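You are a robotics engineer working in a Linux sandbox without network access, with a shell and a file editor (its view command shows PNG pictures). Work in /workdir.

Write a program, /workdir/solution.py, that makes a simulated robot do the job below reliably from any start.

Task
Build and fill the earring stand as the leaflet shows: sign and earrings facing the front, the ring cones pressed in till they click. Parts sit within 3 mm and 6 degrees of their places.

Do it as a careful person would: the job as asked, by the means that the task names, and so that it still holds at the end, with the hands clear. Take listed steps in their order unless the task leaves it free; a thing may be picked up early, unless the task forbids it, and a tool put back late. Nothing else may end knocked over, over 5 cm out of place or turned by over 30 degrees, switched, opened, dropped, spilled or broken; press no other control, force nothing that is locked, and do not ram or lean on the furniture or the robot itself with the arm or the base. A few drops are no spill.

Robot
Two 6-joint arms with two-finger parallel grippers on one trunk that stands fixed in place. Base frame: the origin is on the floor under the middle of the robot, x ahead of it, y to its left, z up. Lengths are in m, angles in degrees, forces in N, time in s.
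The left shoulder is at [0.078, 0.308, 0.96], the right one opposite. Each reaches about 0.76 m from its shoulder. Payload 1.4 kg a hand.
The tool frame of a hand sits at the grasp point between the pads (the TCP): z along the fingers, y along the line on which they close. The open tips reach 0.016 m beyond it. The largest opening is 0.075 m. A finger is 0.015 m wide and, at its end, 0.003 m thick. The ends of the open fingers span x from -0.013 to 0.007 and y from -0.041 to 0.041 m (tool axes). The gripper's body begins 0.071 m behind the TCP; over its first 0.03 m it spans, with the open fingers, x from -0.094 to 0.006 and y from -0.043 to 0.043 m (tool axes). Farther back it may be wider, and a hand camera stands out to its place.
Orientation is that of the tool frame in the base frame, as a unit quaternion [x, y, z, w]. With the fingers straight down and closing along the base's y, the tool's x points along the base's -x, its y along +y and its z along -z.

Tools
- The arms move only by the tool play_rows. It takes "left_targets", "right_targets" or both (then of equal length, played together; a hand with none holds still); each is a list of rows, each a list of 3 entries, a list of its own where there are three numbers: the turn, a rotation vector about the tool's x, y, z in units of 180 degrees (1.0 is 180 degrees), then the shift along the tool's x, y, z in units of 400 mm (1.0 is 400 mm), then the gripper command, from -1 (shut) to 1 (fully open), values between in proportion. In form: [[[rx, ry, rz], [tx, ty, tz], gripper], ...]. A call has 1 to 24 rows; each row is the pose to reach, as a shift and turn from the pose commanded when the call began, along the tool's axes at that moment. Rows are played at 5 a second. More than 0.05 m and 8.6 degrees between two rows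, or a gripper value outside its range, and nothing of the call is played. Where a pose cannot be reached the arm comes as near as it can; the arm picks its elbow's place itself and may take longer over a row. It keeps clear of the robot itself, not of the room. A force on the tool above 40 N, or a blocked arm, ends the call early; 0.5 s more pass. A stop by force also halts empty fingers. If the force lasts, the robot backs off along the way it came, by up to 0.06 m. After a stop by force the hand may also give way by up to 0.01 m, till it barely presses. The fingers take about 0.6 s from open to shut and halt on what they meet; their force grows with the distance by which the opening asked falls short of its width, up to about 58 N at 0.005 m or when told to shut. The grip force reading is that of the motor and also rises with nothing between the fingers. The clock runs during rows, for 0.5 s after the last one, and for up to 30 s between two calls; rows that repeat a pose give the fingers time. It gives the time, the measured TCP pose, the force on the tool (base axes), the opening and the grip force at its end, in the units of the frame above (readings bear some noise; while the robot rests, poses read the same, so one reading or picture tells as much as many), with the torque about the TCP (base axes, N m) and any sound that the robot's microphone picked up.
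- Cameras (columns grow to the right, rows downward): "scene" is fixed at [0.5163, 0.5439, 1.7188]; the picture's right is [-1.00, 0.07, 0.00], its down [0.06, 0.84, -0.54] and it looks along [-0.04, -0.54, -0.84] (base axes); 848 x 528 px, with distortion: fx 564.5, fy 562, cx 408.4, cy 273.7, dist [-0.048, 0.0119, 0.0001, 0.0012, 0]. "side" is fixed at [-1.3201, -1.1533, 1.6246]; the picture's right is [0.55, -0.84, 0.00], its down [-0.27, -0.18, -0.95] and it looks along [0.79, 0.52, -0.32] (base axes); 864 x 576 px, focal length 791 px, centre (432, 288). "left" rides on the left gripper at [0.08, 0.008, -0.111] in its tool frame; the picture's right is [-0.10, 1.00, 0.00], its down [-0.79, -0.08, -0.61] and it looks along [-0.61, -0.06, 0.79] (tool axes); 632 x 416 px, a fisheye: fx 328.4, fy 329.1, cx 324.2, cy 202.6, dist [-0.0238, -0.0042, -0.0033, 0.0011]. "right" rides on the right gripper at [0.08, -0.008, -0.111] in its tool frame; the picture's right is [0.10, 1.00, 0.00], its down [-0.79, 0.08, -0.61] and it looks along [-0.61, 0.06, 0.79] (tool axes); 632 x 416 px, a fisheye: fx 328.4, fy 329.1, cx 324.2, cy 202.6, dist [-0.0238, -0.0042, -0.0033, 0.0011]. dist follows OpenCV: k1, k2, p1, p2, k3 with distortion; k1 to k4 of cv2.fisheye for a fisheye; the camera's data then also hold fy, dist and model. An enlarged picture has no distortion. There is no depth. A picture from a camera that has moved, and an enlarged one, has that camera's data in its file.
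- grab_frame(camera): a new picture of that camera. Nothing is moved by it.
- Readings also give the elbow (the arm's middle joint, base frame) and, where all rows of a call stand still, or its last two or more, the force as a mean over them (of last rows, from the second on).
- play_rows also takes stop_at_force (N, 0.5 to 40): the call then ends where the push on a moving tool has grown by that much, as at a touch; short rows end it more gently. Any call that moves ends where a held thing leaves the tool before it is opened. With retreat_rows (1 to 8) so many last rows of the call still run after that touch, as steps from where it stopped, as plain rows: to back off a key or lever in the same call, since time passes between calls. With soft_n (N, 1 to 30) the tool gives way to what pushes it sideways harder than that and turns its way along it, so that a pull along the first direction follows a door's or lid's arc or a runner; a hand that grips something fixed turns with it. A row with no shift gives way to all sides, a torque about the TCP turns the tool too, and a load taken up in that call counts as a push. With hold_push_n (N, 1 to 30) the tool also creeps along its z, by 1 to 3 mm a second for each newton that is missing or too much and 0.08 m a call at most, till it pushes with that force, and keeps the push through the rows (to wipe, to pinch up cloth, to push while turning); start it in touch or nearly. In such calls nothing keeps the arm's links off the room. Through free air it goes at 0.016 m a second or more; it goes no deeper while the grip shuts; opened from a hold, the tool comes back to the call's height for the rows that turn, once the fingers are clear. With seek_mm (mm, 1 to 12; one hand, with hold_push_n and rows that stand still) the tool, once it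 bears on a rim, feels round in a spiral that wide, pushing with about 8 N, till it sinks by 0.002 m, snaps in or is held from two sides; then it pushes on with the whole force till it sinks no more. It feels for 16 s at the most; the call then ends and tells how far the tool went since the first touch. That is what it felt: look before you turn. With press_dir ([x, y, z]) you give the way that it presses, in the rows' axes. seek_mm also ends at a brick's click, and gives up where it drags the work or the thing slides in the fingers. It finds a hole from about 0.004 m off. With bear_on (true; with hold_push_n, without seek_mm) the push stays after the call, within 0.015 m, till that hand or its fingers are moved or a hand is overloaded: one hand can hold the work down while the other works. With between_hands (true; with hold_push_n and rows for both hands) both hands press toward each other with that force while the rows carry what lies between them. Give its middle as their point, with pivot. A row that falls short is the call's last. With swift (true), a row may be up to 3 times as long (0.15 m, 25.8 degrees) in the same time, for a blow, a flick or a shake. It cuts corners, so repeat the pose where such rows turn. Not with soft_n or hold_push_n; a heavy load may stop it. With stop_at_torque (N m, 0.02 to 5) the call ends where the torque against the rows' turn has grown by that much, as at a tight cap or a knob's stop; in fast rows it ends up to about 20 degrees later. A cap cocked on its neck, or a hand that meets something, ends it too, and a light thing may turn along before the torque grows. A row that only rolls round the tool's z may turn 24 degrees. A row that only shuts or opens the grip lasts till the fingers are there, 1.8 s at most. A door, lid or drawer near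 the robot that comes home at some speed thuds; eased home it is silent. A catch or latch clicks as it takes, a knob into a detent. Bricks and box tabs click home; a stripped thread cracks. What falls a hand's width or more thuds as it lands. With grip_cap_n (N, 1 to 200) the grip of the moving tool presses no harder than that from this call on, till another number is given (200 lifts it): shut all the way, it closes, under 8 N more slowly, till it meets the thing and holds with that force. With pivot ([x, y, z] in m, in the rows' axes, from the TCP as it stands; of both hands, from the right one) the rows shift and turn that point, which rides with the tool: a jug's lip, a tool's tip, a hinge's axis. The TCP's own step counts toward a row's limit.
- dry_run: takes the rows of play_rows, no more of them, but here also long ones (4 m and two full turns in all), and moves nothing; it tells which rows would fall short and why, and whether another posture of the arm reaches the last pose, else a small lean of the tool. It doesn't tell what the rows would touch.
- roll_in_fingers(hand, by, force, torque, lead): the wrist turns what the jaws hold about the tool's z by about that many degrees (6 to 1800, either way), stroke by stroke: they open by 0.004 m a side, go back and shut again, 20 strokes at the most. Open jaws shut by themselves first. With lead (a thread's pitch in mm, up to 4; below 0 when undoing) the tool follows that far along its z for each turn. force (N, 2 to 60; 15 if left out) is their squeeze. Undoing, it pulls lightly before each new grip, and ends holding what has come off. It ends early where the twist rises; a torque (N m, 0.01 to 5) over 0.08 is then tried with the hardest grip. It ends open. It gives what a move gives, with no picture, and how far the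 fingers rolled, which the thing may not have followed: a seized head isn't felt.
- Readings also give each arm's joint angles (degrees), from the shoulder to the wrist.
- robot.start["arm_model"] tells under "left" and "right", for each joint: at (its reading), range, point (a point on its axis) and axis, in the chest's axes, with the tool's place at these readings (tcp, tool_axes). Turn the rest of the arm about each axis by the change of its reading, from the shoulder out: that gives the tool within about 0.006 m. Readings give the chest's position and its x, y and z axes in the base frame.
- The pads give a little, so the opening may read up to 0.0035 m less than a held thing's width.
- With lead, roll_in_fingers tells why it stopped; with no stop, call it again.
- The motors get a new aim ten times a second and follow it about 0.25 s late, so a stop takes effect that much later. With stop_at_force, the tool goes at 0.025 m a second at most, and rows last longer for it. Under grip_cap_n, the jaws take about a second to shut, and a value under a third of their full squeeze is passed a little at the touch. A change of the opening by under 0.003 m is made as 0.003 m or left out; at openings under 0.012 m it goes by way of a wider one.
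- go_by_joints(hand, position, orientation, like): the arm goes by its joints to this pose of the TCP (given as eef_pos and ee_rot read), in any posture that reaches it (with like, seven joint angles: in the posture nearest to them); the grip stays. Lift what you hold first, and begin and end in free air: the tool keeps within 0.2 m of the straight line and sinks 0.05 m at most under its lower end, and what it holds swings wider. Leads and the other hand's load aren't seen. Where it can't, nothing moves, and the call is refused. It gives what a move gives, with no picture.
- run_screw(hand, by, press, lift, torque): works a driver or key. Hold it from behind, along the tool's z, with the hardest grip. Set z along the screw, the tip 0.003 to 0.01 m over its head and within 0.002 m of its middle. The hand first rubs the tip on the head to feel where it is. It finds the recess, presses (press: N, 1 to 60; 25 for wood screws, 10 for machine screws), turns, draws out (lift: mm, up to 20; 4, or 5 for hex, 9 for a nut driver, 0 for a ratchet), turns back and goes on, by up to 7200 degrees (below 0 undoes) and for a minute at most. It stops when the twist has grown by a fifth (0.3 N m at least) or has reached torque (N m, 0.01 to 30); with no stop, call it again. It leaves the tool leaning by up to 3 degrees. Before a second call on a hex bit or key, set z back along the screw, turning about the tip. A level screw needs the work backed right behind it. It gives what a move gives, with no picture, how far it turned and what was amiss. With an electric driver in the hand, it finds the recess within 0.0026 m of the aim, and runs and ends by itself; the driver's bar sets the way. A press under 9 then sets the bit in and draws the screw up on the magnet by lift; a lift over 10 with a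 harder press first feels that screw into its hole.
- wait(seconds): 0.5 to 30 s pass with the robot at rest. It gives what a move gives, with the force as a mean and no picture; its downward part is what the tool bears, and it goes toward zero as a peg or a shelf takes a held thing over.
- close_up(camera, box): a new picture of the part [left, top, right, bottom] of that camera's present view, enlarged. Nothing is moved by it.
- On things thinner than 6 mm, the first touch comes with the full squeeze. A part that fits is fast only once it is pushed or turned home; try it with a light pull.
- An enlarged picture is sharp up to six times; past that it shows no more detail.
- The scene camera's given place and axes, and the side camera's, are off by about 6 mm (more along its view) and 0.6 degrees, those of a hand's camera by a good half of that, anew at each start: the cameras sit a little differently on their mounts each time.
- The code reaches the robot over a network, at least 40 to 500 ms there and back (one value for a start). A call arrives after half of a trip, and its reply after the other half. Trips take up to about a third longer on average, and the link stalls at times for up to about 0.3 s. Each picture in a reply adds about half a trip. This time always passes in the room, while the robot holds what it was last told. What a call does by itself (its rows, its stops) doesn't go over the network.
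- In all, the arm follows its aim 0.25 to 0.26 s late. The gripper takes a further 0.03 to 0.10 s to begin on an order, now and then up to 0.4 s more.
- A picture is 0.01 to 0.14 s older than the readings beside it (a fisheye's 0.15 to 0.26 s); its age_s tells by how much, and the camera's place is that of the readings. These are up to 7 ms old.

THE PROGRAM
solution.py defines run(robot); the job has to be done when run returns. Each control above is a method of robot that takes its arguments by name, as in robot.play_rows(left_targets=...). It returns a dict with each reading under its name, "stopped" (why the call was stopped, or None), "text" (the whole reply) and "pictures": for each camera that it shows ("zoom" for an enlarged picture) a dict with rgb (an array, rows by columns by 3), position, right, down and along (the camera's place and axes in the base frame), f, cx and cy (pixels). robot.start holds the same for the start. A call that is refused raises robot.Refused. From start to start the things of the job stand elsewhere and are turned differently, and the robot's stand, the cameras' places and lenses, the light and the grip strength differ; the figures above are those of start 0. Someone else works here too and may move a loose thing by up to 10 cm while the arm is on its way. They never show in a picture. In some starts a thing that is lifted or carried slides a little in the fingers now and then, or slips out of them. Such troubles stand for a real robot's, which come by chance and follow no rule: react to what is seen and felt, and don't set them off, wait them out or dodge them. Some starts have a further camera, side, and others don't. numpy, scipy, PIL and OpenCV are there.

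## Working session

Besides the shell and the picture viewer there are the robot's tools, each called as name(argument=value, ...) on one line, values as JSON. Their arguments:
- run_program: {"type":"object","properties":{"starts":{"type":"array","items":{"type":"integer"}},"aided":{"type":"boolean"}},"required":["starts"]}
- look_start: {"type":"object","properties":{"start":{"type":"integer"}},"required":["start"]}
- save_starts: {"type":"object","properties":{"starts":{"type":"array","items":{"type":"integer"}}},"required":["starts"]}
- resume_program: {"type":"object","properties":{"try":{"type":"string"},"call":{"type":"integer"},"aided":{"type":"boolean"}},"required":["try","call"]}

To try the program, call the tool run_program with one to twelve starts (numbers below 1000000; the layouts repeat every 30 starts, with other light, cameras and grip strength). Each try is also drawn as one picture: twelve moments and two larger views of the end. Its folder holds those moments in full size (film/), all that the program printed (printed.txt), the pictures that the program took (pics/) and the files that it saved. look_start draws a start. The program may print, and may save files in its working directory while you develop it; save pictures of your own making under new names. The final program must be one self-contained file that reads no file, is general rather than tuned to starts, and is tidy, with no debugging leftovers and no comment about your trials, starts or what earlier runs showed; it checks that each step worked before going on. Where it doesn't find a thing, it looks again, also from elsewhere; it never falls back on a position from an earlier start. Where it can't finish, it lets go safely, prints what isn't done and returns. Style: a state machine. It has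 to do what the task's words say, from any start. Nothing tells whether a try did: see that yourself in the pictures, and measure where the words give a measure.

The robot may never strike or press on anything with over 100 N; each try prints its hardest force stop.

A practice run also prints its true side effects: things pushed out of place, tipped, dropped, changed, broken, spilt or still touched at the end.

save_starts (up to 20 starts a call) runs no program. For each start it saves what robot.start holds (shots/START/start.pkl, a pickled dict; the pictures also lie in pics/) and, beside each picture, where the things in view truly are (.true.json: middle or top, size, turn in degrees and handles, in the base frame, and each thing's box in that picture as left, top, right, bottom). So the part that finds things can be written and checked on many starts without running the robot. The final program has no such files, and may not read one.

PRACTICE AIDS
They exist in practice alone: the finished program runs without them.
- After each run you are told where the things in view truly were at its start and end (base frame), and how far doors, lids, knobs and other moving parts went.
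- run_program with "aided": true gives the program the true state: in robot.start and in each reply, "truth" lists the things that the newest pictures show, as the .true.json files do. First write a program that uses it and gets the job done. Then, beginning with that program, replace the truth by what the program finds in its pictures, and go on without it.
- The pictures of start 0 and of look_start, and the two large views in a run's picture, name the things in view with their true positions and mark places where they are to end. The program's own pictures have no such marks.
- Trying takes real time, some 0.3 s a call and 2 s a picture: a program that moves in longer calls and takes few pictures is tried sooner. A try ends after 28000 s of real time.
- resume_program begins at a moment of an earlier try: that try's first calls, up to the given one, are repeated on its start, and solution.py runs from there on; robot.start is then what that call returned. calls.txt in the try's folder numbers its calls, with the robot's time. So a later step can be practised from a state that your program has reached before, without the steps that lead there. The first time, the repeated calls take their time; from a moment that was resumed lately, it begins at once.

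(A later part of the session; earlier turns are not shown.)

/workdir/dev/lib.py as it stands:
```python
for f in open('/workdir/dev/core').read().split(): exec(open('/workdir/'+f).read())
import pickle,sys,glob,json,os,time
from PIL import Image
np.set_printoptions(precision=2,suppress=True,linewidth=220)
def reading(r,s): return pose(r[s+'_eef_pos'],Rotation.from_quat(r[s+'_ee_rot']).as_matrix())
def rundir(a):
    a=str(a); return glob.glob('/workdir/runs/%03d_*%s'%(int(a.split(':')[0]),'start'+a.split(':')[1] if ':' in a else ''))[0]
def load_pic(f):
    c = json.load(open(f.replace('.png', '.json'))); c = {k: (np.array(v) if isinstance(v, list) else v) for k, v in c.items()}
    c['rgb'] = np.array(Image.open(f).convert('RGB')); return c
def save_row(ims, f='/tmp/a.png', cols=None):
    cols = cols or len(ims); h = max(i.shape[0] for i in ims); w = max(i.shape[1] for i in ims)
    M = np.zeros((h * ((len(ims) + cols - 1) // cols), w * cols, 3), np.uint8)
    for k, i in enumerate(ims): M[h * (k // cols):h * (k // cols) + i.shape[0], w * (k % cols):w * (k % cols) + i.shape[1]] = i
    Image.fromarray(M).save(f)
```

```bash
cd /workdir; cat src/e_bench.py
```

```text
# ---------------------------------------------------------------- the parts and the bench


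Grip = namedtuple("Grip", "cost frame width up")
Sweep = namedtuple("Sweep", "way offset beyond tilt drop")


@dataclass(eq=False)
class Kind:
    """A sort of part: how it is gripped, and how it is worked into its seat (mm, N, degrees)."""

    name: str
    shape: Shape
    grips: list
    room: float                 # beside each open finger
    hover: float                # the height from which the fingers come down on it
    tint: tuple = None          # its colour against the tray's grey felt
    rests: tuple = ()           # turns in which it can lie on level ground
    side_grips: tuple = ()      # for taking it up from its side
    yaws: tuple = (0,)          # turns that leave it looking the same
    squeeze: float = 200
    depth: float = 0            # how far it sinks into its seat
    toe: tuple = (0, 0, 0)      # the point that feels for the seat
    ends: tuple = ((0, 0, 0),)  # points that must be down when it is home
    slack: float = 2.0          # by how much they may be up when it is let go
    down: float = 2.5
    sideways: float = 3.0
    sweeps: tuple = ()
    snap: float = 0             # the hardest push for a part that has to click


def grips(width, options, rest=np.eye(3)):
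    """Grips from above on a part that is turned as it rests; each option is a cost, a place, a yaw and a lean."""
    return [Grip(cost, pose(rotation=rest.T) @ at(*place, hand_turn(yaw, lean)), width, rest[2])
            for cost, place, yaw, lean in options]


BASE_KIND = Kind("base", BASE, grips(23.7, [(abs(lean - 25) / 10, (-10, side * 113.15, 8), 0, lean)
                                            for side in (-1, 1) for lean in (25, 35, 45)]), room=1.7, hover=16,
                 rests=(turned(0),))
CHEEK_KIND = Kind("cheek", CHEEK, grips(6, [(abs(lean - 42) / 6 + abs(x - 64) / 10, (x, 0, 36), 0, lean)
                                            for x in (56, 64, 72) for lean in (42, 50, 58)]),
                  room=9, hover=40, depth=TAB_DEPTH, toe=(104, 0, -TAB_DEPTH), ends=((24, 0, 0), (104, 0, 0)), slack=4.5,
                  sweeps=(Sweep(EY, 3, 0, 6, 6), Sweep(EX, 3.5, 0, 4, 6)))
RAIL_KIND = Kind("rail", RAIL, grips(16, [(abs(lean - 20) / 10 + abs(y) / 15, (0, y, 21), yaw, lean) for yaw in (-90, 90)
                                          for y in (0, -20, 20, -40, 40) for lean in (5, 20, 30, 40)]),
                 side_grips=grips(22, [(abs(lean - 10) / 10 + abs(y - 70) / 15, (11, side * y, 12), yaw, lean)
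                                       for side in (-1, 1) for y in (55, 70, 82) for yaw in (-90, 90) for lean in (10, 25)],
                                  turned(90, EY)),
                 room=6, hover=32, tint=(0.23, -0.19, -0.08), rests=(turned(0), turned(90, EY), turned(180, EY)), yaws=(0, 180), depth=STEP_NOTCH + RAIL_NOTCH, ends=((0, -98, 0), (0, 98, 0)), slack=2.8,
                 down=3.5, sweeps=(Sweep(-EX, 3, 0, 4, 6), Sweep(EY, 4, 9, 0, 5)))
SIGN_KIND = Kind("sign", SIGN, grips(5, [(abs(lean - 30) / 10 + y / 15, (0, y, 36), -90, lean)
                                         for y in (0, 15, 30, 45) for lean in (30, 40, 50, 56)]),
                 room=8, hover=36, depth=FORK_DEPTH + SIGN_NOTCH, ends=((0, -98, 0), (0, 98, 0)), slack=5,
                 down=4, sideways=2.3, sweeps=(Sweep(-EX, 3, 0, 7, 18), Sweep(EY, 5, 18, 0, 9)))
CARD_KIND = Kind("card", CARD, grips(44, [(abs(lean - 42) / 10, (-4, 0, 47), 0, lean) for lean in (42, 50, 58)]),
                 room=4.5, hover=34, squeeze=15, depth=CARD_DEPTH, slack=3, down=1.5, sideways=1.5,
                 sweeps=(Sweep(EX, 3, 0, 8, 6),))
CONE_KIND = Kind("ring cone", CONE, grips(26, [(abs(lean - 15) / 10 + abs(yaw) / 60, (0, 0, 20), yaw, lean)
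                                               for yaw in range(-60, 61, 20) for lean in (15, 25, 35, 45)]),
                 room=5, hover=40, yaws=(0, 30, -30, 60, -60), depth=PEG, toe=(0, 0, -PEG), slack=4,
                 sweeps=(Sweep(EX, 3, 0, 8, 4),), snap=22)

RESTING = spread((1.0, 1.0, 0.3), (0.4, 0.4, 0.5))
ASKEW = spread((1.5, 1.5, 1.5), (0.7, 2.0, 0.7))
OFFERED = spread((4, 4, 4), (1.2, 1.2, 1.2))
SEATED = spread((0.3, 0.3, 0.3), (0.8, 0.5, 0.2))
IN_HAND = spread((1.0, 0.3, 1.0), (0.5, 0.7, 0.5))


class Part(Body):
    def __init__(self, kind, local, parent):
        super().__init__(kind.shape, local, parent)
        self.kind, self.name, self.colour = kind, kind.name, None

    def rest_on(self, parent, frame):
        self.parent, self.local = parent, inv(parent.frame) @ frame


class Bench:
    """What is known of the things on the table, and the looks and moves that depend on it."""

    def __init__(self, kit, arms):
        self.arms = arms
        tray = self.tray = Body(TRAY, kit)
        self.furniture = [Body(TABLE, np.eye(4), tray), Body(TRUNK, np.eye(4))]
        self.base = Part(BASE_KIND, at(z=BASE_HEIGHT), tray)
        self.cheeks = [Part(CHEEK_KIND, at(-59, y, HOLDER_HEIGHT), tray) for y in (190, 245)]
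        self.cones = [Part(CONE_KIND, at(x, 300, HOLDER_HEIGHT), tray) for x in (-22, 48)]
        self.sign = Part(SIGN_KIND, at(-2, 355, 3.5, turned(90)), tray)
        self.cards = [Part(CARD_KIND, at(x, y, 3), tray) for x in STRIPS_X for y in STRIPS_Y]
        self.rails = [Part(RAIL_KIND, np.eye(4), tray) for _ in range(3)]
        self.lost = list(self.rails)

    @property
    def parts(self):
        parts = [self.base, self.sign] + self.cheeks + self.cones + self.cards + self.rails
        return [part for part in parts if part not in self.lost]

    @property
    def bodies(self):
        return [self.tray] + self.parts

    def lose(self, part):
        part.rest_on(self.tray, part.frame)
        self.lost += [other for other in self.parts if part in other.lineage()]

    def other_hands(self, arm):
        """The other hand as an obstacle while it holds something; an empty one makes way."""
        return [other.body for other in self.arms if other is not arm and other.load]

    def clearance(self, points, without=None, limit=25.0, arm=None):
        """How near (mm) the points come to anything on the table, or to anything in an arm's way."""
        bodies = self.bodies + self.furniture + (self.other_hands(arm) if arm else [])
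        return min(body.shape.distance(apply(inv(body.frame), points), limit * MM)
                   for body in bodies if body is not without) / MM

    @staticmethod
    def hand_points(opening, load=None, grip=None):
        points = [PALM_POINTS, finger_points(round(opening))]
        return np.concatenate(points + ([] if load is None else [apply(inv(grip), load.shape.points)]))

    def room_for(self, arm, part, tool, opening, force=0.0, up=EZ):
        """By how many mm or degrees the open hand is clear of things and of its joints' ends, at a pose and over it."""
        angles, margin = arm.posture(tool)
        room = min(margin, arm.posture(shifted(tool, max(part.kind.hover, part.kind.depth + 20) * MM * up))[1]) - 3
        points = self.hand_points(opening)
        if room > 0:
            pressing = arm.chain.forward(angles + arm.yielding(angles, tool[:3, 3], -force * EZ))
            room = min(room, TRUNK.distance(apply(pressing, points), 25 * MM) / MM - 3)
        for height in (0, 15, 30, 45):
            if room > 0:
                free = self.clearance(apply(shifted(tool, height * MM * up), points), part, arm=arm)
                room = min(room, free + 2 * (height == 0))
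        return room

    def choose_grip(self, arms, part, places, choices=None):
        """The arm, grip and place (out of some, each with a cost) that serve best for moving a part; None if none."""
        def stretch(arm, frame):
            return max(0.0, (1 if arm.side == "right" else -1) * frame[1, 3] - 0.05) * 20

        options = [(grip.cost + cost + abs(yaw) % 180 / 90 + stretch(arm, part.frame) + stretch(arm, place),
                    arm, yaw, grip, place) for yaw in part.kind.yaws for grip in choices or part.kind.grips
                   if part.frame[2, :3] @ turned(yaw) @ grip.up > 0.6 for cost, place in places for arm in arms]
        best, rooms = (math.inf, None), {}

        def room(arm, frame, grip, force):
            key = arm, frame.round(6).tobytes(), id(grip)
            if key not in rooms:
                opening = grip.width + 2 * part.kind.room
                rooms[key] = self.room_for(arm, part, frame @ grip.frame, opening, force, frame[:3, :3] @ grip.up)
            return rooms[key]

        for cost, arm, yaw, grip, place in sorted(options, key=lambda option: option[0]):
            if cost >= best[0]:
                break
            least = 25.0
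            for frame, force in ((part.frame @ at(rotation=turned(yaw)), 0), (place, part.kind.snap)):
                least = min(least, room(arm, frame, grip, force)) if least > 1 else least
            if least > 1:
                least = min(least, part.shape.distance(apply(grip.frame, PALM_POINTS), 25 * MM) / MM)
            if least > 1:
                best = min(best, (cost + max(0, 20 / least - 3), (arm, yaw, grip, place)), key=lambda pair: pair[0])
        if best[1] is None:
            return None
        arm, yaw, grip, place = best[1]
        part.local = part.local @ at(rotation=turned(yaw))
        return arm, grip, place

    def meeting_places(self, part):
        """Poses in the air, each with a cost, in which one hand can hold a part out to the other."""
        middle = pose(-np.mean(part.shape.bounds, 0))
        return [(abs(tilt) / 45 + abs(y) / 100 + abs(x - 380) / 50, at(x, y, 950, turned(yaw) @ turned(tilt, EY)) @ middle)
                for x in (340, 380, 420) for y in (-70, 0, 70) for yaw in range(0, 360, 45) for tilt in (-40, -20, 0, 20, 40)]

    def choose_meeting(self, giver, taker, places):
        """The giver's pose in which the taker can grip the load for one of some places; None if there is none."""
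        part, grip, camera = giver.load, giver.grip_pose(), giver.camera.local
        tools = [(cost, place @ grip) for cost, place in self.meeting_places(part)]
        tools = [(cost + 60 / margin, tool) for cost, tool in tools for margin in [giver.posture(tool)[1]] if margin > 8]
        try:
            for _, tool in sorted(tools, key=lambda pair: pair[0])[:25]:
                giver.camera.local = tool @ giver.mount
                points = apply(tool, self.hand_points(giver.width, part, grip))
                if self.clearance(points, part) > 24 and self.choose_grip([taker], part, places):
                    return tool
        finally:
            giver.camera.local = camera
        return None

    def ground(self, points):
        """The height, in the tray's frame, of the level surface under all of the points; None if there is none."""
        x, y, _ = (apply(inv(self.tray.frame), points) / MM).T
        if x.min() > -204 and x.max() < 119 and np.abs(y).max() < 397:
            return 0.0
        if x.min() > -225 and x.max() < 150 and np.abs(y).min() > 410 and np.abs(y).max() < 510:
            return -TRAY_HEIGHT
        return None

    def free_places(self, part, keep_off):
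        """Places where a part can stand clear of all else and of a body, the handiest ones first."""
        places = []
        for x, y, yaw in np.ndindex(10, 41, 4):
            place = self.tray.frame @ at(-190 + 15 * x, -500 + 25 * y, 0, turned(45 * yaw))
            points = apply(place, part.shape.points[::5])
            ground = self.ground(points)
            if ground is None or keep_off.shape.distance(apply(inv(keep_off.frame), points), 20 * MM) < 20 * MM:
                continue
            room = self.clearance(points * [1, 1, 0] + apply(self.tray.frame, 29 * MM * EZ) * EZ, part, 30)
            if room > 17:
                reach = math.hypot(place[0, 3] - 0.36, (abs(place[1, 3]) - 0.25) / 2)
                places.append((min(yaw, 4 - yaw) + 60 / room + 15 * reach, raised(place, ground)))
        return sorted(places, key=lambda pair: pair[0])[:60]

    def route(self, arm, start, goal, top, back):
        """Joint readings along a way that rises to a height, draws back, crosses over and comes down."""
        ends = []
        for tool in (start, goal):
            rise = max(0.0, top - tool[2, 3]) / MM
            frames = [raised(tool, height) for height in np.linspace(0, rise, int(rise / 30) + 2)]
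            ends.append(frames + [shifted(frames[-1], -back * MM * EX)])
        low, high = arm.chain.limits + np.array([[2.0], [-2.0]]) * DEG
        corners = np.clip([arm.angles] + [arm.posture(tool)[0] for tool in ends[0][1:] + ends[1][::-1]], low, high)
        frames = [arm.chain.forward(angles) for angles in corners]
        lengths = np.cumsum([0] + [(gap(a, b) / (MM, DEG / 5)).max() + 1e-6 for a, b in zip(frames, frames[1:])])
        marks = lengths[-1] * (1 - np.cos(np.linspace(0, math.pi, int(lengths[-1] / 22) + 4))) / 2
        return np.column_stack([np.interp(marks, lengths, joint) for joint in corners.T])

    def travel(self, arm, goal, opening=None):
        """Takes the hand and its load to a pose by the lowest way that is clear."""
        start = arm.tool
        points = self.hand_points(max(arm.opening, opening or 0), arm.load, arm.load and arm.grip_pose())
        at_ends = [self.clearance(apply(tool, points), arm.load, arm=arm) for tool in (start, goal)]
        lowest, best = min(start[2, 3], goal[2, 3]), (-math.inf, None)
        for lift, back in ((0, 0), (40, 0), (80, 0), (120, 0), (160, 0), (60, 90), (200, 0), (130, 90), (250, 0), (220, 90)):
            path, spare = self.route(arm, start, goal, lowest + lift * MM, back), 0.0
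            for angles in np.concatenate([path, (path[1:] + path[:-1]) / 2]):
                tool = arm.chain.forward(angles + arm.offset(angles))
                wanted = min(22, *(room - 2 + gap(tool, end)[0] / MM / 8 for room, end in zip(at_ends, (start, goal))))
                spare = min(spare, self.clearance(apply(tool, points), arm.load, arm=arm) - wanted)
                if spare < best[0]:
                    break
            best = max(best, (spare, path), key=lambda pair: pair[0])
            if spare >= 0:
                break
        arm.play(best[1][1:] + arm.slack, opening)

    def fit_sight(self, arm, sight, doubts):
        """The best fit of a sight, with the doubts widened as far as need be, and its weakest agreement."""
        camera_doubt, best = arm.camera_doubt(), None
        for scale in (1, 3, 8):
            widened = {arm.camera: camera_doubt * min(scale, 1.5), **{body: scale * doubts[body] for body in doubts}}
            fit = Fit([sight], self.bodies, widened, self.other_hands(arm), starts=1500 * min(scale, 4))
            weakest = min((share for share, count in map(fit.agreement, [None, *doubts]) if count > 12), default=0.0)
            if best is None or weakest > best[0] + 0.06:
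                best = weakest, fit, fit.state
            fit.undo()
            if best[0] > (0.72 if scale == 1 and doubts else 0.5):
                break
        return best

    def look(self, arm, focus, doubts=None):
        """Fits the hand camera's place, and the given bodies' within their doubts, to new pictures."""
        for enough in (0.6, 0.0):
            sight = Sight(arm.pictures(focus), arm.camera, hand_screen(inv(arm.mount), arm.width), arm.grey)
            weakest, fit, state = self.fit_sight(arm, sight, doubts or {})
            if weakest >= enough:
                break
        self.fit = fit
        if fit.agreement()[0] < 0.3:
            raise Trouble("the hand camera's picture does not match the bench")
        fit.place(state)
        arm.learn()
        return fit

    def looks_like(self, sights, part, frame):
        """From 0 to 1: how well the pictures have a part's colour where it would be in a pose."""
        if part.kind.tint is None:
            return 1.0
        points, blockers = apply(frame, part.shape.points), self.resting(part) + [Body(part.shape, frame)]
        colours = np.concatenate([colours_at(sight, points, blockers) - sight.grey for sight in sights])
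        return likeness(colours, part.kind.tint).mean() if len(colours) else 1.0

    def confirm(self, fit, part):
        """Gives a part up for lost if the pictures do not show it where they should."""
        share, count = fit.agreement(part)
        if share < 0.3 and count > 30:
            self.lose(part)
            raise Trouble(f"the {part.name} is not where it was")

    def resting(self, without=None):
        """The bodies that are not in a hand."""
        return [body for body in self.bodies if self.tray in body.lineage() and without not in body.lineage()]

    def refit(self, sights, part, doubt):
        """Fits one part, with all that it carries, to pictures whose cameras are known."""
        carried_along = [body for body in self.bodies if part in body.lineage()]
        return Fit(sights, carried_along, {part: doubt}, self.resting(part), starts=400)

    def apart(self, kind, frame):
        """From 0 to 1: how well a pose keeps off the parts of a kind, whose edges it might borrow in a picture."""
        middles = apply(frame, np.mean(kind.shape.boxes, 1))
        distances = [part.shape.distance(apply(inv(part.frame), middles), 25 * MM) for part in self.parts if part.kind is kind]
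        return max(0.0, min(distances, default=25 * MM)) / (25 * MM)

    def guesses(self, sight, part, region, count):
        """Where in a region of the tray's frame a picture has the outline of such a part: level frames and poses on them."""
        finder = Finder(sight, self.tray.frame, region, self.resting(part), part.kind.tint)
        for rest in (laid_down(part.shape, rotation) for rotation in part.kind.rests):
            edges, half_turn = top_edges(part.shape, rest), 180 in part.kind.yaws
            for score, place in finder.best(edges, range(0, 180 if half_turn else 360, 2), count):
                if score > 0.12 * length_of(edges):
                    yield place, rest
                    if half_turn and abs(rest[2, 2]) < 0.5:
                        yield place @ at(rotation=turned(180)), rest

    def search(self, sights, part, regions, count):
        """Poses in which the pictures show such a part, each with its evidence, the best one first."""
        others, found = self.resting(part), []
        for sight, region in zip(sights, regions):
            for (level, rest), askew in product(self.guesses(sight, part, region, count), (0, 1)):
                probe, ray = Body(part.shape, level @ rest), apply(inv(level), sight.camera.frame[:3, 3])
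                doubt = spread((2 + askew, 2, 1), (1 + 3 * askew, 1 + 8 * askew, 1))
                doubt = np.column_stack([doubt, np.r_[ray / ray[2] * 8 * MM, 0, 0, 0]])
                fit = Fit(sights, [probe], {probe: carried(doubt, rest)}, others, starts=400 + 800 * askew)
                colour = self.looks_like(sights, part, probe.frame)
                self.note("candidate", colour, probe, fit)
                if fit.agreement()[0] > 0.5 and -3 < self.clearance(apply(probe.frame, part.shape.points), part) < 6:
                    found.append((fit.evidence() * (1 - 0.1 * askew) * min(1.0, (colour / 0.6) ** 3), probe.frame))
        return sorted(found, key=lambda pair: -pair[0])

    def search_nearby(self, sight, part):
        """Makes sure that a loose part is where it is thought to be, and not a little aside or on another side."""
        middle = apply(part.local, np.mean(part.shape.bounds, 0)) / MM
        found = self.search([sight], part, [[(value - 120, value + 120) for value in middle[:2]]], 1)
        if found and found[0][0] > 1.1 * self.refit([sight], part, RESTING).evidence() + 5:
            points = apply(inv(part.frame) @ found[0][1], part.shape.points)
            if np.abs(points.mean(0) - part.shape.points.mean(0)).max() > 4 * MM or found[0][1][:3, 2] @ part.frame[:3, 2] < 0.9:
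                part.rest_on(self.tray, found[0][1])
                raise Moved(f"the {part.name} lies otherwise than it did")

    def search_hand(self, sight, arm):
        """Finds the load again after it has slid or turned between the fingers."""
        part, to_part = arm.load, arm.grip_pose()
        before, trials = part.local, []
        for angle in range(-54, 55, 6):
            part.local = before @ to_part @ at(rotation=turned(angle, EY)) @ inv(to_part)
            fit = Fit([sight], [part], {part: carried(spread((6, 0.3, 6), (0.4, 3, 0.4)), inv(to_part))}, starts=400)
            trials.append((fit.evidence(), part.local))
        part.local = before
        evidence, local = max(trials, key=lambda pair: pair[0])
        own = Fit([sight], [part], {part: carried(IN_HAND / 4, inv(to_part))}, starts=100)
        self.note("hand", evidence, Body(part.shape, inv(before) @ local), own)
        if evidence > own.evidence() + 0.1 * own.agreement()[1] + 3:
            part.local = local

    def review(self, sights):
        """Checks every part against pictures from above, and looks for those that are not in their places."""
        for part in self.resting()[1:]:
            if part not in self.lost:
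                before, fit = part.local, self.refit(sights, part, 2 * RESTING)
                share, count = fit.agreement()
                self.note("review", share, part, fit)
                if count < 30 or share < 0.4 or gap(before, part.local)[0] < 2.5 * MM:
                    fit.undo()
                if count >= 30 and share < 0.4:
                    self.lose(part)
        middles = [apply(inv(self.tray.frame), sight.camera.frame[:3, 3])[1] / MM for sight in sights]
        regions = [((-250, 200), (max(y - 260, -600), min(y + 260, 600))) for y in middles]
        for kind in dict.fromkeys(part.kind for part in self.lost):
            missing = [part for part in self.lost if part.kind is kind]
            found = self.search(sights, missing[0], regions, len(missing) + 1)
            for part in missing if found else ():
                evidence, frame = max(((value * self.apart(kind, frame), frame) for value, frame in found), key=lambda pair: pair[0])
                if evidence > 15:
                    part.rest_on(self.tray, frame)
                    self.lost.remove(part)
                    self.note("found", evidence, part, None)

    def check_side(self, sight, part):
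        """Makes sure that a rail that was taken up from its side is held out with its slots on top."""
        before, middle = part.local, pose(np.mean(part.shape.bounds, 0))
        evidence = []
        for local in (before @ middle @ at(rotation=turned(180, EY)) @ inv(middle), before):
            part.local = local
            evidence.append((Fit([sight], [part], {part: RESTING}, starts=400).evidence(), local))
        part.local = max(evidence, key=lambda pair: pair[0])[1]
        self.note("side", evidence[0][0] - evidence[1][0], part, None)
        if part.local is not before:
            raise Moved(f"the {part.name} is held the other way up")

    def grey_in(self, sight):
        """The colour that the tray's felt has in a picture."""
        felt = np.array([(x, y, 0) for x in range(-195, -95, 10) for y in range(-390, 391, 10)]) * MM
        return np.median(colours_at(sight, apply(self.tray.frame, felt), self.bodies), 0)

    def read_colours(self, sight):
        """Tells the colour of each card whose face a picture shows."""
        face = np.array([(-1.2, y, z) for y in range(-18, 19, 3) for z in range(16, 55, 3)]) * MM
        for card in self.cards:
            if card.colour is None and card not in self.lost:
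                colours = colours_at(sight, apply(card.frame, face), self.bodies) - sight.grey
                if len(colours) > 25 and np.ptp(np.median(colours, 0)) > 0.12:
                    card.colour = ("red", "green", "blue")[np.median(colours, 0).argmax()]
```

```bash
cd /workdir; cat src/f_job.py; cat src/dev.py; cat dev/e11.py
```

```text
# ---------------------------------------------------------------- handling

class Hands:
    """The skills that the job is made of."""

    def __init__(self, arms, bench):
        self.arms, self.bench = arms, bench

    def go_home(self, arm):
        home = at(230, 470 if arm.side == "left" else -470, 1020, hand_turn(0, 10))
        if gap(arm.tool, home)[0] > 60 * MM:
            self.bench.travel(arm, home)

    def make_way_for(self, arm):
        for other in self.arms:
            if other is not arm:
                self.go_home(other)

    def overlook(self, arm, ahead, aside, height, lean):
        """Looks at the tray from a place above it (mm from its middle), and returns what the camera saw."""
        self.make_way_for(arm)
        x, y, z = self.bench.tray.frame[:3, 3] / MM + (ahead, aside * (1 if arm.side == "left" else -1), height)
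        tools = [at(np.clip(x, 255 + max(2 * lean, 0), 450), y, z, hand_turn(0, lean + more)) for more in range(0, 25, 3)]
        tool = next((tool for tool in tools if arm.posture(tool)[1] > 2), tools[-1])
        self.bench.travel(arm, tool, None if arm.load else 75)
        if not len(arm.sights):
            arm.find_mount(arm.pictures() + [View(arm.robot.start["pictures"][arm.side])])
        sight = self.bench.look(arm, None).sights[0]
        arm.grey = self.bench.grey_in(sight)
        sight = sight._replace(camera=Body(None, arm.camera.frame), grey=arm.grey)
        self.bench.read_colours(sight)
        return sight

    def approach(self, arm, target, look, point, tolerance, opening=None):
        """Brings the hand to a pose that is measured anew with each look, till a point is near enough to its place."""
        if not self.bench.other_hands(arm):
            self.make_way_for(arm)
        height = next((h for h in (45, 30, 20) if arm.posture(raised(target(), h))[1] > 2.5), 12)
        self.bench.travel(arm, raised(target(), height), opening)
        look()
        for _ in range(6):
            aimed = target()
            arm.land(aimed)
            look()
            arm.correct(aimed, 0.9)
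            error = difference(arm.tool @ inv(target()) @ pose(point()), pose(point()))
            self.note("hover", error)
            if np.abs(error[:2]).max() < tolerance * MM and np.abs(error[3:]).max() < 0.7 * tolerance * DEG:
                return
            if error[2] > 10 * MM:
                break
        if np.abs(error[:3]).max() > 6 * MM:
            raise Trouble(f"the {arm.side} hand does not get to its place")

    def seize(self, arm, part, grip):
        """Looks at a part from just above it, and closes the fingers on it."""
        kind, planned, shares = part.kind, part.frame, []
        handed = self.bench.tray not in part.lineage()

        def point():
            return (part.frame @ grip.frame)[:3, 3]

        def look_at_handed():
            fit = self.bench.look(arm, point(), {part.parent: OFFERED / (1 + len(shares))})
            shares.append(fit.agreement(part)[0])
            if kind is RAIL_KIND and len(shares) == 1:
                self.bench.check_side(fit.sights[0], part)
            if shares[-1] < 0.3:
                raise Trouble(f"the {part.name} is not seen in the other hand")

        def look():
            fit = self.bench.look(arm, point(), {part: RESTING if part.frame[2, 2] > math.cos(3 * DEG) else ASKEW})
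            shares.append(fit.agreement(part)[0])
            if part.parent is self.bench.tray and kind.rests and (len(shares) == 1 or shares[-1] < shares[-2] - 0.12):
                self.bench.search_nearby(fit.sights[0], part)
            self.bench.confirm(fit, part)
            if (gap(part.frame, planned) > (8 * MM, 6 * DEG)).any():
                raise Moved(f"the {part.name} has moved")

        self.approach(arm, lambda: part.frame @ at(*grip.up * kind.hover) @ grip.frame, look_at_handed if handed else look,
                      point, min(2.0, kind.room / 2), grip.width + 2 * kind.room)
        arm.slide(part.frame @ grip.frame)
        arm.set_grip(0, kind.squeeze)
        self.note("grip %.1f" % arm.width, difference(arm.tool, part.frame @ grip.frame))
        if abs(arm.width - grip.width + 1) > 3.5:
            raise Trouble(f"the fingers did not close on the {part.name}")
        arm.hold(part, grip.frame)

    def look_at_load(self, arm, focus, scale, doubts=None):
        """Measures how the load sits in the hand, and where the bodies are that it has to meet."""
        part, before = arm.load, arm.grip_pose()
        if arm.width < arm.held_width / 2:
            raise Trouble(f"the {part.name} has slipped out")
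        fit = self.bench.look(arm, focus, {part: scale * carried(IN_HAND, inv(before)), **(doubts or {})})
        if fit.agreement(part)[0] < 0.62:
            self.bench.search_hand(fit.sights[0], arm)
        for body in doubts or ():
            self.bench.confirm(fit, body)
        if (gap(arm.grip_pose(), before) > (8 * MM, 8 * DEG)).any():
            raise Moved(f"the {part.name} has slid in the fingers")

    def lift(self, arm):
        part = arm.load
        arm.slide(raised(arm.tool, part.kind.depth + 20))
        self.look_at_load(arm, part.frame[:3, 3], 1.0)

    def release(self, arm, support):
        part, opening = arm.load, arm.width + 1 + 2 * arm.load.kind.room
        arm.relax()
        part.rest_on(support, part.frame)
        arm.load = None
        arm.set_grip(opening)
        arm.slide(raised(arm.tool, part.kind.hover), 6)

    def pass_over(self, giver, taker, grip):
        """The taker grips the part that the giver holds out, and the giver draws back from it."""
        part = giver.load
        self.seize(taker, part, grip)
        giver.load = None
        giver.set_grip(giver.width + 1 + 2 * part.kind.room)
        giver.slide(giver.tool @ at(z=-45), 6)
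        self.go_home(giver)
        self.look_at_load(taker, part.frame[:3, 3], 1.0)

    def set_down(self, arm, place):
        part = arm.load
        self.approach(arm, lambda: raised(place, 8) @ arm.grip_pose(), lambda: self.look_at_load(arm, None, 0.4),
                      lambda: place[:3, 3], 4.0)
        arm.push(raised(place, -3), np.zeros(3), np.zeros(3), 6)
        arm.push(pose(part.frame[:3, 3], place[:3, :3]), np.zeros(3), -2 * EZ, 3)
        self.release(arm, self.bench.tray)
        part.rest_on(self.bench.tray, pose(np.r_[part.frame[:2, 3], place[2, 3]], place[:3, :3]))

    def draw(self, arm, place):
        """Draws the held base over the tray; the soft arm is steered by how far it falls short."""
        base, start, slack = arm.load, arm.load.frame, arm.slack
        count = int(gap(start, place)[0] / (12 * MM)) + 1
        for share in np.minimum(np.arange(1, count + 3) / count, 1):
            aimed = blend(start, place, share) @ arm.grip_pose()
            arm.play(np.linspace(arm.command, arm.drive(aimed), 5)[1:])
            arm.correct(aimed, 0.6, 12)
        arm.slack = slack
        self.release(arm, self.bench.tray)
        base.rest_on(self.bench.tray, pose(np.r_[base.frame[:2, 3], place[2, 3]], rot(rotvec(base.frame) * EZ)))
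        self.bench.look(arm, None, {base: spread((4, 4, 0), (0, 0, 2))})

    def insert(self, arm, seat, doubts, side):
        """Sets the held part down tilted beside its seat, slides it till it catches, rights it and presses it home.

        Tells whether it went in."""
        part, kind = arm.load, arm.load.kind
        toe = np.array(kind.toe) * MM
        sweeps = [sweep._replace(way=sweep.way * [1, side, 1]) for sweep in kind.sweeps]

        def stage(shift, tilted):
            turn = sum((np.cross(EZ, sweep.way) * sweep.tilt * DEG for sweep in tilted), np.zeros(3))
            return seat() @ pose(toe + shift * MM, rot(turn)) @ pose(-toe)

        def height(point):
            return (apply(inv(seat()) @ part.frame, point) - point)[2] / MM

        def highest():
            return max(height(np.array(end) * MM) for end in kind.ends)

        def push(shift, tilted, sideways, rows):
            arm.push(stage(shift, tilted), toe, seat()[:3, :3] @ (sideways - kind.down * EZ), rows)
            self.trace.append(str(((apply(inv(seat()) @ part.frame, toe) - toe) / MM).round(1)))

        def slide(sweep, later):
            aside = -sum(other.way * other.offset for other in later)
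            count = max(3, round((sweep.offset + sweep.beyond) / 3))
            for step in range(1, count + 1):
                along = step / count * (sweep.offset + sweep.beyond) - sweep.offset
                force = sweep.way * kind.sideways * min(step / 3, 1)
                push(aside + along * sweep.way + height(toe) * EZ, [sweep] + later, force, 4)
                if sweep.beyond and highest() < kind.slack - 2:
                    break
            lower = max(sum(other.drop for other in later), height(toe) - sweep.drop)
            push(aside + 0.6 * along * sweep.way + lower * EZ, later, sweep.way * kind.sideways / 2, 7)

        def look():
            self.look_at_load(arm, apply(seat(), toe), 0.4, doubts)

        def press():
            push(np.zeros(3), [], np.zeros(3), 5)
            arm.push(seat(), np.mean(kind.ends, 0) * MM, -1.5 * kind.down * EZ, 4)
            arm.push(part.frame, toe, -0.5 * EZ, 3)
            look()
            self.note(" ".join(self.trace) + "\n      pressed", difference(inv(seat()) @ part.frame, np.eye(4)))
            self.trace.clear()
            return highest()

        start = kind.depth * EZ - sum(sweep.way * sweep.offset for sweep in sweeps)
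        self.approach(arm, lambda: stage(start + 5 * EZ, sweeps) @ arm.grip_pose(), look, lambda: apply(seat(), toe), 1.3)
        arm.push(stage(start - 2 * EZ, sweeps), toe, np.zeros(3), 7)
        self.trace = []
        push(start, sweeps, np.zeros(3), 3)
        for index, sweep in enumerate(sweeps):
            slide(sweep, sweeps[index + 1:])
        last, left = sweeps[-1], press()
        for sign in (-1, 1, -1):
            if last.beyond and kind.slack < left < kind.depth - sweeps[0].drop + 3:
                slide(last._replace(way=sign * last.way, offset=0), [])
                left = press()
        return left <= kind.slack

    def click_in(self, arm, seat):
        """Presses harder and harder till the held part is heard to snap in."""
        for force in (8, 11, 14, 18, 22, 27):
            if "snap" not in arm.heard:
                arm.push(seat, np.zeros(3), -force * EZ, 4, strict=False)
                self.note("press %d %s" % (force, arm.heard), difference(arm.load.frame, seat))
        arm.push(seat, np.zeros(3), -1 * EZ, 4, strict=False)
        return "snap" in arm.heard


# ---------------------------------------------------------------- the job

CARD_ROWS = {"top": ("red", "green", "blue"), "middle": ("blue", "red", "green"), "bottom": ("green", "blue", "red")}
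TABLE_HEIGHT = 740
WORKING_DISTANCE = 0.42


@dataclass(eq=False)
class Seat:
    """A place on the stand, in the frame of the base or of the part in another seat, with the part that is in it."""

    name: str
    kind: Kind
    local: np.ndarray
    support: "Seat" = None
    colour: str = None
    part: Part = None


def leaflet():
    """The seats in the order in which the leaflet fills them."""
    sides = (("right", -1), ("left", 1))
    cheeks = [Seat(f"{name} cheek", CHEEK_KIND, at(CHEEK_X, side * CHEEK_Y)) for name, side in sides]
    rails = [Seat(f"{name} rail", RAIL_KIND, at(CHEEK_X + x, 0, z - STEP_NOTCH - RAIL_NOTCH))
             for name, (x, z) in zip(CARD_ROWS, STEPS[::-1])]
    sign = Seat("sign", SIGN_KIND, at(CHEEK_X + FORK[0], 0, FORK[1] - FORK_DEPTH - SIGN_NOTCH))
    cards = [Seat(f"{colour} card of the {name} row", CARD_KIND, at(0, slot * CARD_PITCH, RAIL_HEIGHT - CARD_DEPTH), rail, colour)
             for rail, name in zip(rails, CARD_ROWS) for slot, colour in zip((-1, 0, 1), CARD_ROWS[name])]
    cones = [Seat(f"{name} ring cone", CONE_KIND, at(HOLE_X, side * HOLE_Y)) for name, side in sides]
    return cheeks + rails + [sign] + cards + cones


class Job:
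    """The state machine: each state is a method that returns the next one."""

    PATIENCE = 14

    def __init__(self, robot):
        self.robot = robot
        self.arms = [Arm(robot, side) for side in ("left", "right")]
        self.seats = leaflet()
        self.bench = self.hands = None
        self.arm = self.part = self.grip = self.place = self.places = self.seat = self.then = None
        self.troubles = 0
        self.inspected = False

    def run(self):
        state = self.locate_kit
        while state:
            try:
                state = state()
            except (Trouble, self.robot.Refused) as trouble:
                print(trouble)
                self.hands.note("TROUBLE " + str(trouble), np.zeros(6))
                self.troubles += 1
                if self.troubles > self.PATIENCE:
                    return
                state = self.plan if isinstance(trouble, Moved) else self.recover

    def locate_kit(self):
        view = View(self.robot.grab_frame(camera="scene")["pictures"]["scene"])
        sight = Sight([view], Body(None, view.frame), no_screen)
        finder = Finder(sight, at(z=TABLE_HEIGHT + TRAY_HEIGHT), ((250, 750), (-600, 600)))
        self.bench = Bench(finder.best(top_edges(TRAY, np.eye(4)), np.arange(-8, 8.1, 0.5), 1)[0][1], self.arms)
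        self.hands = Hands(self.arms, self.bench)
        doubts = {sight.camera: spread((6, 6, 10), (0.6, 0.6, 0.6)), self.bench.tray: spread((15, 15, 3), (0, 0, 1.5))}
        Fit([sight], self.bench.bodies, doubts, starts=400)
        return self.calibrate

    def calibrate(self):
        for arm in self.arms:
            self.hands.go_home(arm)
        for arm in self.arms:
            self.hands.overlook(arm, -170, 230, 200, 25)
        return self.survey

    def survey(self):
        sights = [self.hands.overlook(arm, -210, aside, 230, -9) for arm in self.arms[::-1] for aside in (110, 350)]
        self.bench.review(sights)
        for seat in self.seats:
            if seat.part and not self.sits_well(seat, seat.part):
                seat.part = None
        if self.bench.lost:
            raise Trouble(f"a {self.bench.lost[0].name} is not found")
        return self.plan

    def support_of(self, seat):
        return seat.support.part if seat.support else self.bench.base

    def sits_well(self, seat, part):
        if part in self.bench.lost or part.parent is not self.support_of(seat):
            return False
        error = difference(part.local, seat.local)
        self.hands.note("sits " + seat.name, error)
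        return np.abs(error[:3]).max() < 3.5 * MM and np.abs(error[3:5]).max() < 6 * DEG

    def working_place(self):
        """Where the base has to lie for the arms to reach all of its seats."""
        kit = self.bench.tray.frame
        wanted = apply(inv(kit), (WORKING_DISTANCE, 0.02, kit[2, 3])) / MM
        return kit @ at(np.clip(wanted[0], -109, 0), np.clip(wanted[1], -25, 30), BASE_HEIGHT)

    def begin(self, part, places, then):
        """Sets out to take a part to one of some places, or goes on with it if it is in a hand."""
        self.part, self.places, self.then = part, places, then
        for arm in self.arms:
            if arm.load is part:
                self.arm, grip, width = arm, arm.grip_pose(), arm.width + 1 + 2 * part.kind.room
                for _, self.place in places if abs(grip[2, 1]) < 0.3 and grip[2, 2] < -0.3 else ():
                    if self.bench.room_for(arm, part, self.place @ grip, width, part.kind.snap) > 0:
                        return then
                return self.hand_over
        choice = self.bench.choose_grip(self.arms, part, places)
        if choice is None and part.kind.side_grips:
            choice = self.bench.choose_grip(self.arms, part, self.bench.meeting_places(part), part.kind.side_grips)
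            self.then = self.plan
        if choice is None:
            return None
        self.arm, self.grip, self.place = choice
        self.hands.note("===== %s %s %s %s" % (self.then.__name__, part.name, self.arm.side, self.grip.frame[:3, 2]), np.r_[self.place[:3, 3], self.grip.frame[:3, 3] / MM * DEG])
        return self.fetch

    def plan(self):
        bench, base = self.bench, self.bench.base
        place = self.working_place()
        held = [arm.load for arm in self.arms if arm.load]
        if base.frame[0, 3] > place[0, 3] + 15 * MM and not any(seat.part for seat in self.seats):
            lane = Body(Shape().solid((-110, -140, -30), (200, 140, 30)), place)
            for rail in held or bench.rails:
                if rail.kind is RAIL_KIND and (held or lane.shape.distance(apply(inv(place) @ rail.frame, RAIL.points), MM) < 0):
                    return self.begin(rail, bench.free_places(rail, lane), self.park)
            if not held:
                return self.begin(base, [(0, place)], self.draw_base)
        seat = self.seat = next((seat for seat in self.seats if seat.part is None), None)
        if seat is None:
            return self.finish if self.inspected else self.inspect
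        self.inspected = False
        place, used = self.support_of(seat).frame @ seat.local, [seat.part for seat in self.seats]
        for part in held or sorted(bench.parts, key=lambda part: gap(part.frame, place)[0] > 30 * MM):
            if part.kind is seat.kind and part.colour == seat.colour and part not in used:
                state = self.begin(part, [(0, place)], self.fit_in)
                if state:
                    return state
        raise Trouble(f"no grip serves for the {seat.name}")

    def fetch(self):
        self.hands.seize(self.arm, self.part, self.grip)
        if self.part is not self.bench.base:
            self.hands.lift(self.arm)
        return self.then

    def hand_over(self):
        giver, taker = self.arm, self.arms[1 - self.arms.index(self.arm)]
        self.hands.make_way_for(giver)
        meeting = self.bench.choose_meeting(giver, taker, self.places)
        if meeting is None:
            raise Trouble(f"the {self.part.name} sits badly in the hand")
        self.bench.travel(giver, meeting)
        choice = self.bench.choose_grip([taker], self.part, self.places)
        if choice is None:
            raise Trouble(f"the {taker.side} hand cannot take the {self.part.name} over")
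        self.hands.note("===== take %s" % choice[1].frame[:3, 2], np.r_[meeting[:3, 3], choice[1].frame[:3, 3] / MM * DEG])
        self.hands.pass_over(giver, taker, choice[1])
        return self.plan

    def park(self):
        self.hands.set_down(self.arm, self.place)
        self.bench.confirm(self.bench.look(self.arm, self.part.frame[:3, 3], {self.part: RESTING}), self.part)
        return self.plan

    def draw_base(self):
        self.hands.draw(self.arm, self.place)
        self.hands.note("base", difference(self.bench.base.frame, self.place))
        return self.plan

    def fit_in(self):
        arm, part, support = self.arm, self.part, self.support_of(self.seat)

        def seat():
            return support.frame @ self.seat.local

        doubts = {self.bench.base: RESTING / 2}
        doubts.update({other.part: SEATED for other in self.seats if other.part and other.kind is CHEEK_KIND})
        doubts.setdefault(support, SEATED)
        arm.heard = ""
        for attempt in range(5):
            if self.hands.insert(arm, seat, doubts, (-1) ** attempt):
                break
            self.hands.note("FAILED", np.zeros(6))
            arm.slide(raised(seat() @ arm.grip_pose(), part.kind.depth + 12))
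        else:
            raise Trouble(f"the {self.seat.name} does not go in")
        if part.kind.snap and not self.hands.click_in(arm, seat()):
            raise Trouble(f"the {self.seat.name} does not click")
        self.hands.release(arm, support)
        part.local = self.seat.local
        self.bench.confirm(self.bench.look(arm, part.frame[:3, 3], {**doubts, part: RESTING}), part)
        if not self.sits_well(self.seat, part):
            raise Moved(f"the {self.seat.name} does not sit well")
        self.seat.part = part
        return self.plan

    def inspect(self):
        self.inspected = True
        return self.survey

    def recover(self):
        """Takes the hands off whatever they touch; a part that is no longer in the fingers has to be found again."""
        for arm in self.arms:
            arm.slack = np.zeros(6)
            arm.relax()
            if arm.load is self.bench.base:
                self.hands.release(arm, self.bench.tray)
            elif arm.load and arm.width < arm.held_width / 2:
                self.bench.lose(arm.load)
                arm.load = None
            elif arm.load is None and arm.opening == 0:
                arm.set_grip(arm.width + 10)
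        return self.survey

    def finish(self):
        for arm in self.arms:
            self.hands.go_home(arm)
        print("The earring stand is built and filled.")


import pickle, time, traceback
from PIL import Image
np.set_printoptions(precision=2, suppress=True, linewidth=200)
class Rec:
    """Development wrapper: logs every call and reply."""
    def __init__(self, robot):
        self._r = robot; self.start = robot.start; self.Refused = robot.Refused
        self.log = [('start', {}, self._slim(robot.start))]
    def _slim(self, r):
        d = {k: v for k, v in r.items() if k != 'pictures'}
        d['pictures'] = {c: {k: v for k, v in p.items() if k != 'rgb'} for c, p in r.get('pictures', {}).items()}
        return d
    def __getattr__(self, name):
        f = getattr(self._r, name)
        def g(**kw):
            r = f(**kw)
            self.log.append((name, kw, self._slim(r)))
            return r
        return g
    def save(self):
        pickle.dump(self.log, open('log.pkl', 'wb'))
LOG = []; LOOKS = [0]; REC = [None]
def dlog(*a):
    LOG.append('[%d] ' % (len(REC[0].log) - 1) + ' '.join(str(x) for x in a)); open('log.txt', 'a').write(LOG[-1] + '\n')
def draw_fit(fit, scale=1.0):
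    out = []; k = 0
    for m in fit.marks:
        im = np.clip(255 * (m.view.rgb / 255) ** 0.7, 0, 255).astype(np.uint8)
        n = len(m.edge); w = fit.weight[0][k:k + n]; p = m.pixels + m.normal * (fit.target[0] - fit.miss)[k:k + n, None]; k += n
        for q, ww in zip(p, w):
            cv2.circle(im, tuple((q * 16).astype(int).tolist()), 16, (0, 255, 0) if ww > 0.25 else (255, 0, 255), -1, cv2.LINE_AA, 4)
        out.append(im)
    h = max(i.shape[0] for i in out)
    return np.hstack([np.pad(i, ((0, h - i.shape[0]), (0, 0), (0, 0))) for i in out])
_look = Bench.look
def look(self, arm, focus, doubts=None, *a, **kw):
    before = arm.tool; t = time.process_time(); was = {b: b.local for b in doubts or {}}
    try: return _look(self, arm, focus, doubts, *a, **kw)
    finally:
        LOOKS[0] += 1; f = self.fit
        Image.fromarray(draw_fit(f)).save('look%03d.jpg' % LOOKS[0], quality=88)
        pickle.dump(dict(views=[{k: v for k, v in vars(x).items() if k not in ('rgb', 'tone')} for x in f.sights[0].views], call=len(REC[0].log) - 1, camera=arm.camera.frame, mount=arm.mount, width=arm.width,
            tray=self.tray.frame, parts=[(p.name, p.frame, p.colour, p is arm.load) for p in self.parts]), open('look%03d.pkl' % LOOKS[0], 'wb'))
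        dlog('     look%03d' % LOOKS[0], arm.side[0], '%.2f/%d' % f.agreement(), 'cam %.1f %.1f' % tuple(gap(arm.tool, before) / (MM, DEG)),
             ' '.join('%s %.2f/%d moved %.1f %.1f' % (getattr(b, 'name', 'tray'), *f.agreement(b), *(gap(b.local, was[b]) / (MM, DEG))) for b in was), '%.1fs' % (time.process_time() - t))
Bench.look = look
def bnote(self, what, value, body, fit):
    fr = body.frame
    dlog('      ~' + what, getattr(body, 'name', ''), '%.2f' % value, (apply(fr, np.mean(body.shape.bounds, 0)) / MM).round(), (rotvec(fr) / DEG).round(), '' if fit is None else '%.2f/%d ev %.0f' % (*fit.agreement(), fit.evidence()))
Bench.note = bnote
Hands.note = lambda self, what, error: dlog('  ', what, (error[:3] / MM).round(1), (error[3:] / DEG).round(1))
def run(robot):
    robot = REC[0] = Rec(robot)
    try: experiment(robot)
    except Exception:
        dlog(traceback.format_exc()); print(traceback.format_exc().strip().split("\n")[-1][-200:])
        robot.wait(seconds=1.0); robot.grab_frame(camera='scene'); robot.grab_frame(camera='left'); robot.grab_frame(camera='right')
    robot.save()
def true_near(part):
    tr=[r for n,k,r in REC[0].log if 'truth' in r][-1]['truth']; c=apply(part.frame,np.mean(part.shape.bounds,0))
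    if not tr: return None
    t=min(tr,key=lambda t:np.linalg.norm(np.array(t['centre'])-c)); return t['name'],t['centre'],t['yaw'],t.get('tilt')
Job.PATIENCE=4
def experiment(robot):
    job=Job(robot); job.run(); dlog('END',[s.name for s in job.seats if not s.part]); dlog([c.colour for c in job.bench.cards])
```

```bash
cd /workdir; cat dev/sv.py; cat dev/t_sv.py; cat dev/ed.py; ls runs | tail -30; ls runs/025_start59 | head -40; ls runs/025_start59/pics | head
```

```text
exec(open('/workdir/dev/lib.py').read())
def load_survey(s,run=24):
    d=pickle.load(open(rundir('%d:%d'%(run,s))+'/survey.pkl','rb')); out=[]
    for (vs,cam),mount in zip(d['sights'],d['mounts']):
        views=[]
        for v in vs:
            x=View.__new__(View); vars(x).update(v); x.rgb=x.rgb.astype(np.float32); x.tone=cv2.GaussianBlur(x.rgb,(0,0),0.7)+20; views.append(x)
        out.append(Sight(views,Body(None,cam),hand_screen(inv(mount),75)))
    b=Bench(d['tray'],[]); return b,[x._replace(grey=b.grey_in(x)) for x in out]
def true_rails(s):
    T={}
    for f in glob.glob(f'/workdir/shots/{s%30}/pics/*.true.json'):
        d=json.load(open(f))
        for t in (d if isinstance(d,list) else d.get('things',d)): T[(t['name'],tuple(np.round(t['centre'],3)))]=t
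    sign=[k for k in T if 'sign' in k[0]]; o=np.array(sign[0][1])+[0.002,-0.355,0]; o[2]=0.752
    return [((np.array(k[1])-o)*1000,t['yaw'],t.get('tilt') or 0) for k,t in T.items() if 'rail' in k[0]]

def load_look(run,n):
    """A recorded look: bench and sight."""
    d=rundir(run); L=pickle.load(open(d+'/look%03d.pkl'%n,'rb')); log=pickle.load(open(d+'/log.pkl','rb'))
    k=sum(len(r['pictures']) for _,_,r in log[1:L['call']+1]); files=sorted(f for f in glob.glob(d+'/pics/*.png') if not os.path.basename(f).startswith('000'))
    views=[View(load_pic(f)) for f in files[k-len(L['views']):k]]
    b=Bench(L['tray'],[]); pool=[b.base,b.sign]+b.cheeks+b.cones+b.cards+b.rails
    for name,frame,colour,held in L['parts']:
        p=next(p for p in pool if p.name==name); pool.remove(p); p.rest_on(b.tray,frame); p.colour=colour
    b.lost=pool
    s=Sight(views,Body(None,L['camera']),hand_screen(inv(L['mount']),L['width']))
    return b,s
exec(open('/workdir/dev/sv.py').read())
V=len(sys.argv)>1
def desc(b,fr):
    l=inv(b.tray.frame)@fr; c=apply(l,np.mean(RAIL.bounds,0))/MM
    return c,math.degrees(math.atan2(l[1,1],l[0,1])),math.degrees(math.acos(np.clip(l[2,2],-1,1))),l[:3,2]
for s in map(int,sys.argv[1:]) if V else (40,48,51,59,45,50,53,55,37,34,39,31):
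    b,S=load_survey(s); T=true_rails(s)
    def note(self,what,v,body,fit):
        if what=='found' or (V and what=='candidate' and fit.evidence()>8):
            c,yaw,tilt,up=desc(b,body.frame); t=min(T,key=lambda t:np.linalg.norm(t[0]-c))
            print(s,what,'%.0f'%v,c.round(),'err',(c-t[0]).round(),'yaw %.0f tilt %.0f/%.0f'%((yaw-t[1]+90)%180-90,tilt,t[2]),up.round(1),'' if fit is None else '%.2f/%d ev %.0f'%(*fit.agreement(),fit.evidence()))
    Bench.note=note; t=time.time(); b.review(S); print('   lost',[p.name for p in b.lost],'%.1fs'%(time.time()-t))
def sub(f,a,b,n=1):
    f='/workdir/src/'+f if not f.startswith('dev/') else '/workdir/'+f
    s=open(f).read(); assert a in s,(f,a); open(f,'w').write(s.replace(a,b,n))
def cut(f,a,b,new):
    f='/workdir/src/'+f; s=open(f).read(); i=s.index(a); j=s.index(b,i+1) if b else len(s); open(f,'w').write(s[:i]+new+s[j:])
020_start34
021_start0
022_start31
022_start32
022_start33
022_start35
022_start36
022_start37
022_start38
022_start39
023_start33
023_start36
024_start31
024_start34
024_start37
024_start39
024_start40
024_start45
024_start48
024_start50
024_start51
024_start53
024_start55
024_start59
025_start40
025_start48
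025_start50
025_start51
025_start53
025_start59
calls.txt
film
film.png
log.pkl
log.txt
look001.jpg
look001.pkl
look002.jpg
look002.pkl
look003.jpg
look003.pkl
look004.jpg
look004.pkl
look005.jpg
look005.pkl
look006.jpg
look006.pkl
look007.jpg
look007.pkl
look008.jpg
look008.pkl
look009.jpg
look009.pkl
look010.jpg
look010.pkl
look011.jpg
look011.pkl
look012.jpg
look012.pkl
look013.jpg
look013.pkl
pics
printed.txt
solution.py
000_left.json
000_left.png
000_right.json
000_right.png
000_scene.json
000_scene.png
000_side.json
000_side.png
001_scene.json
001_scene.png
```

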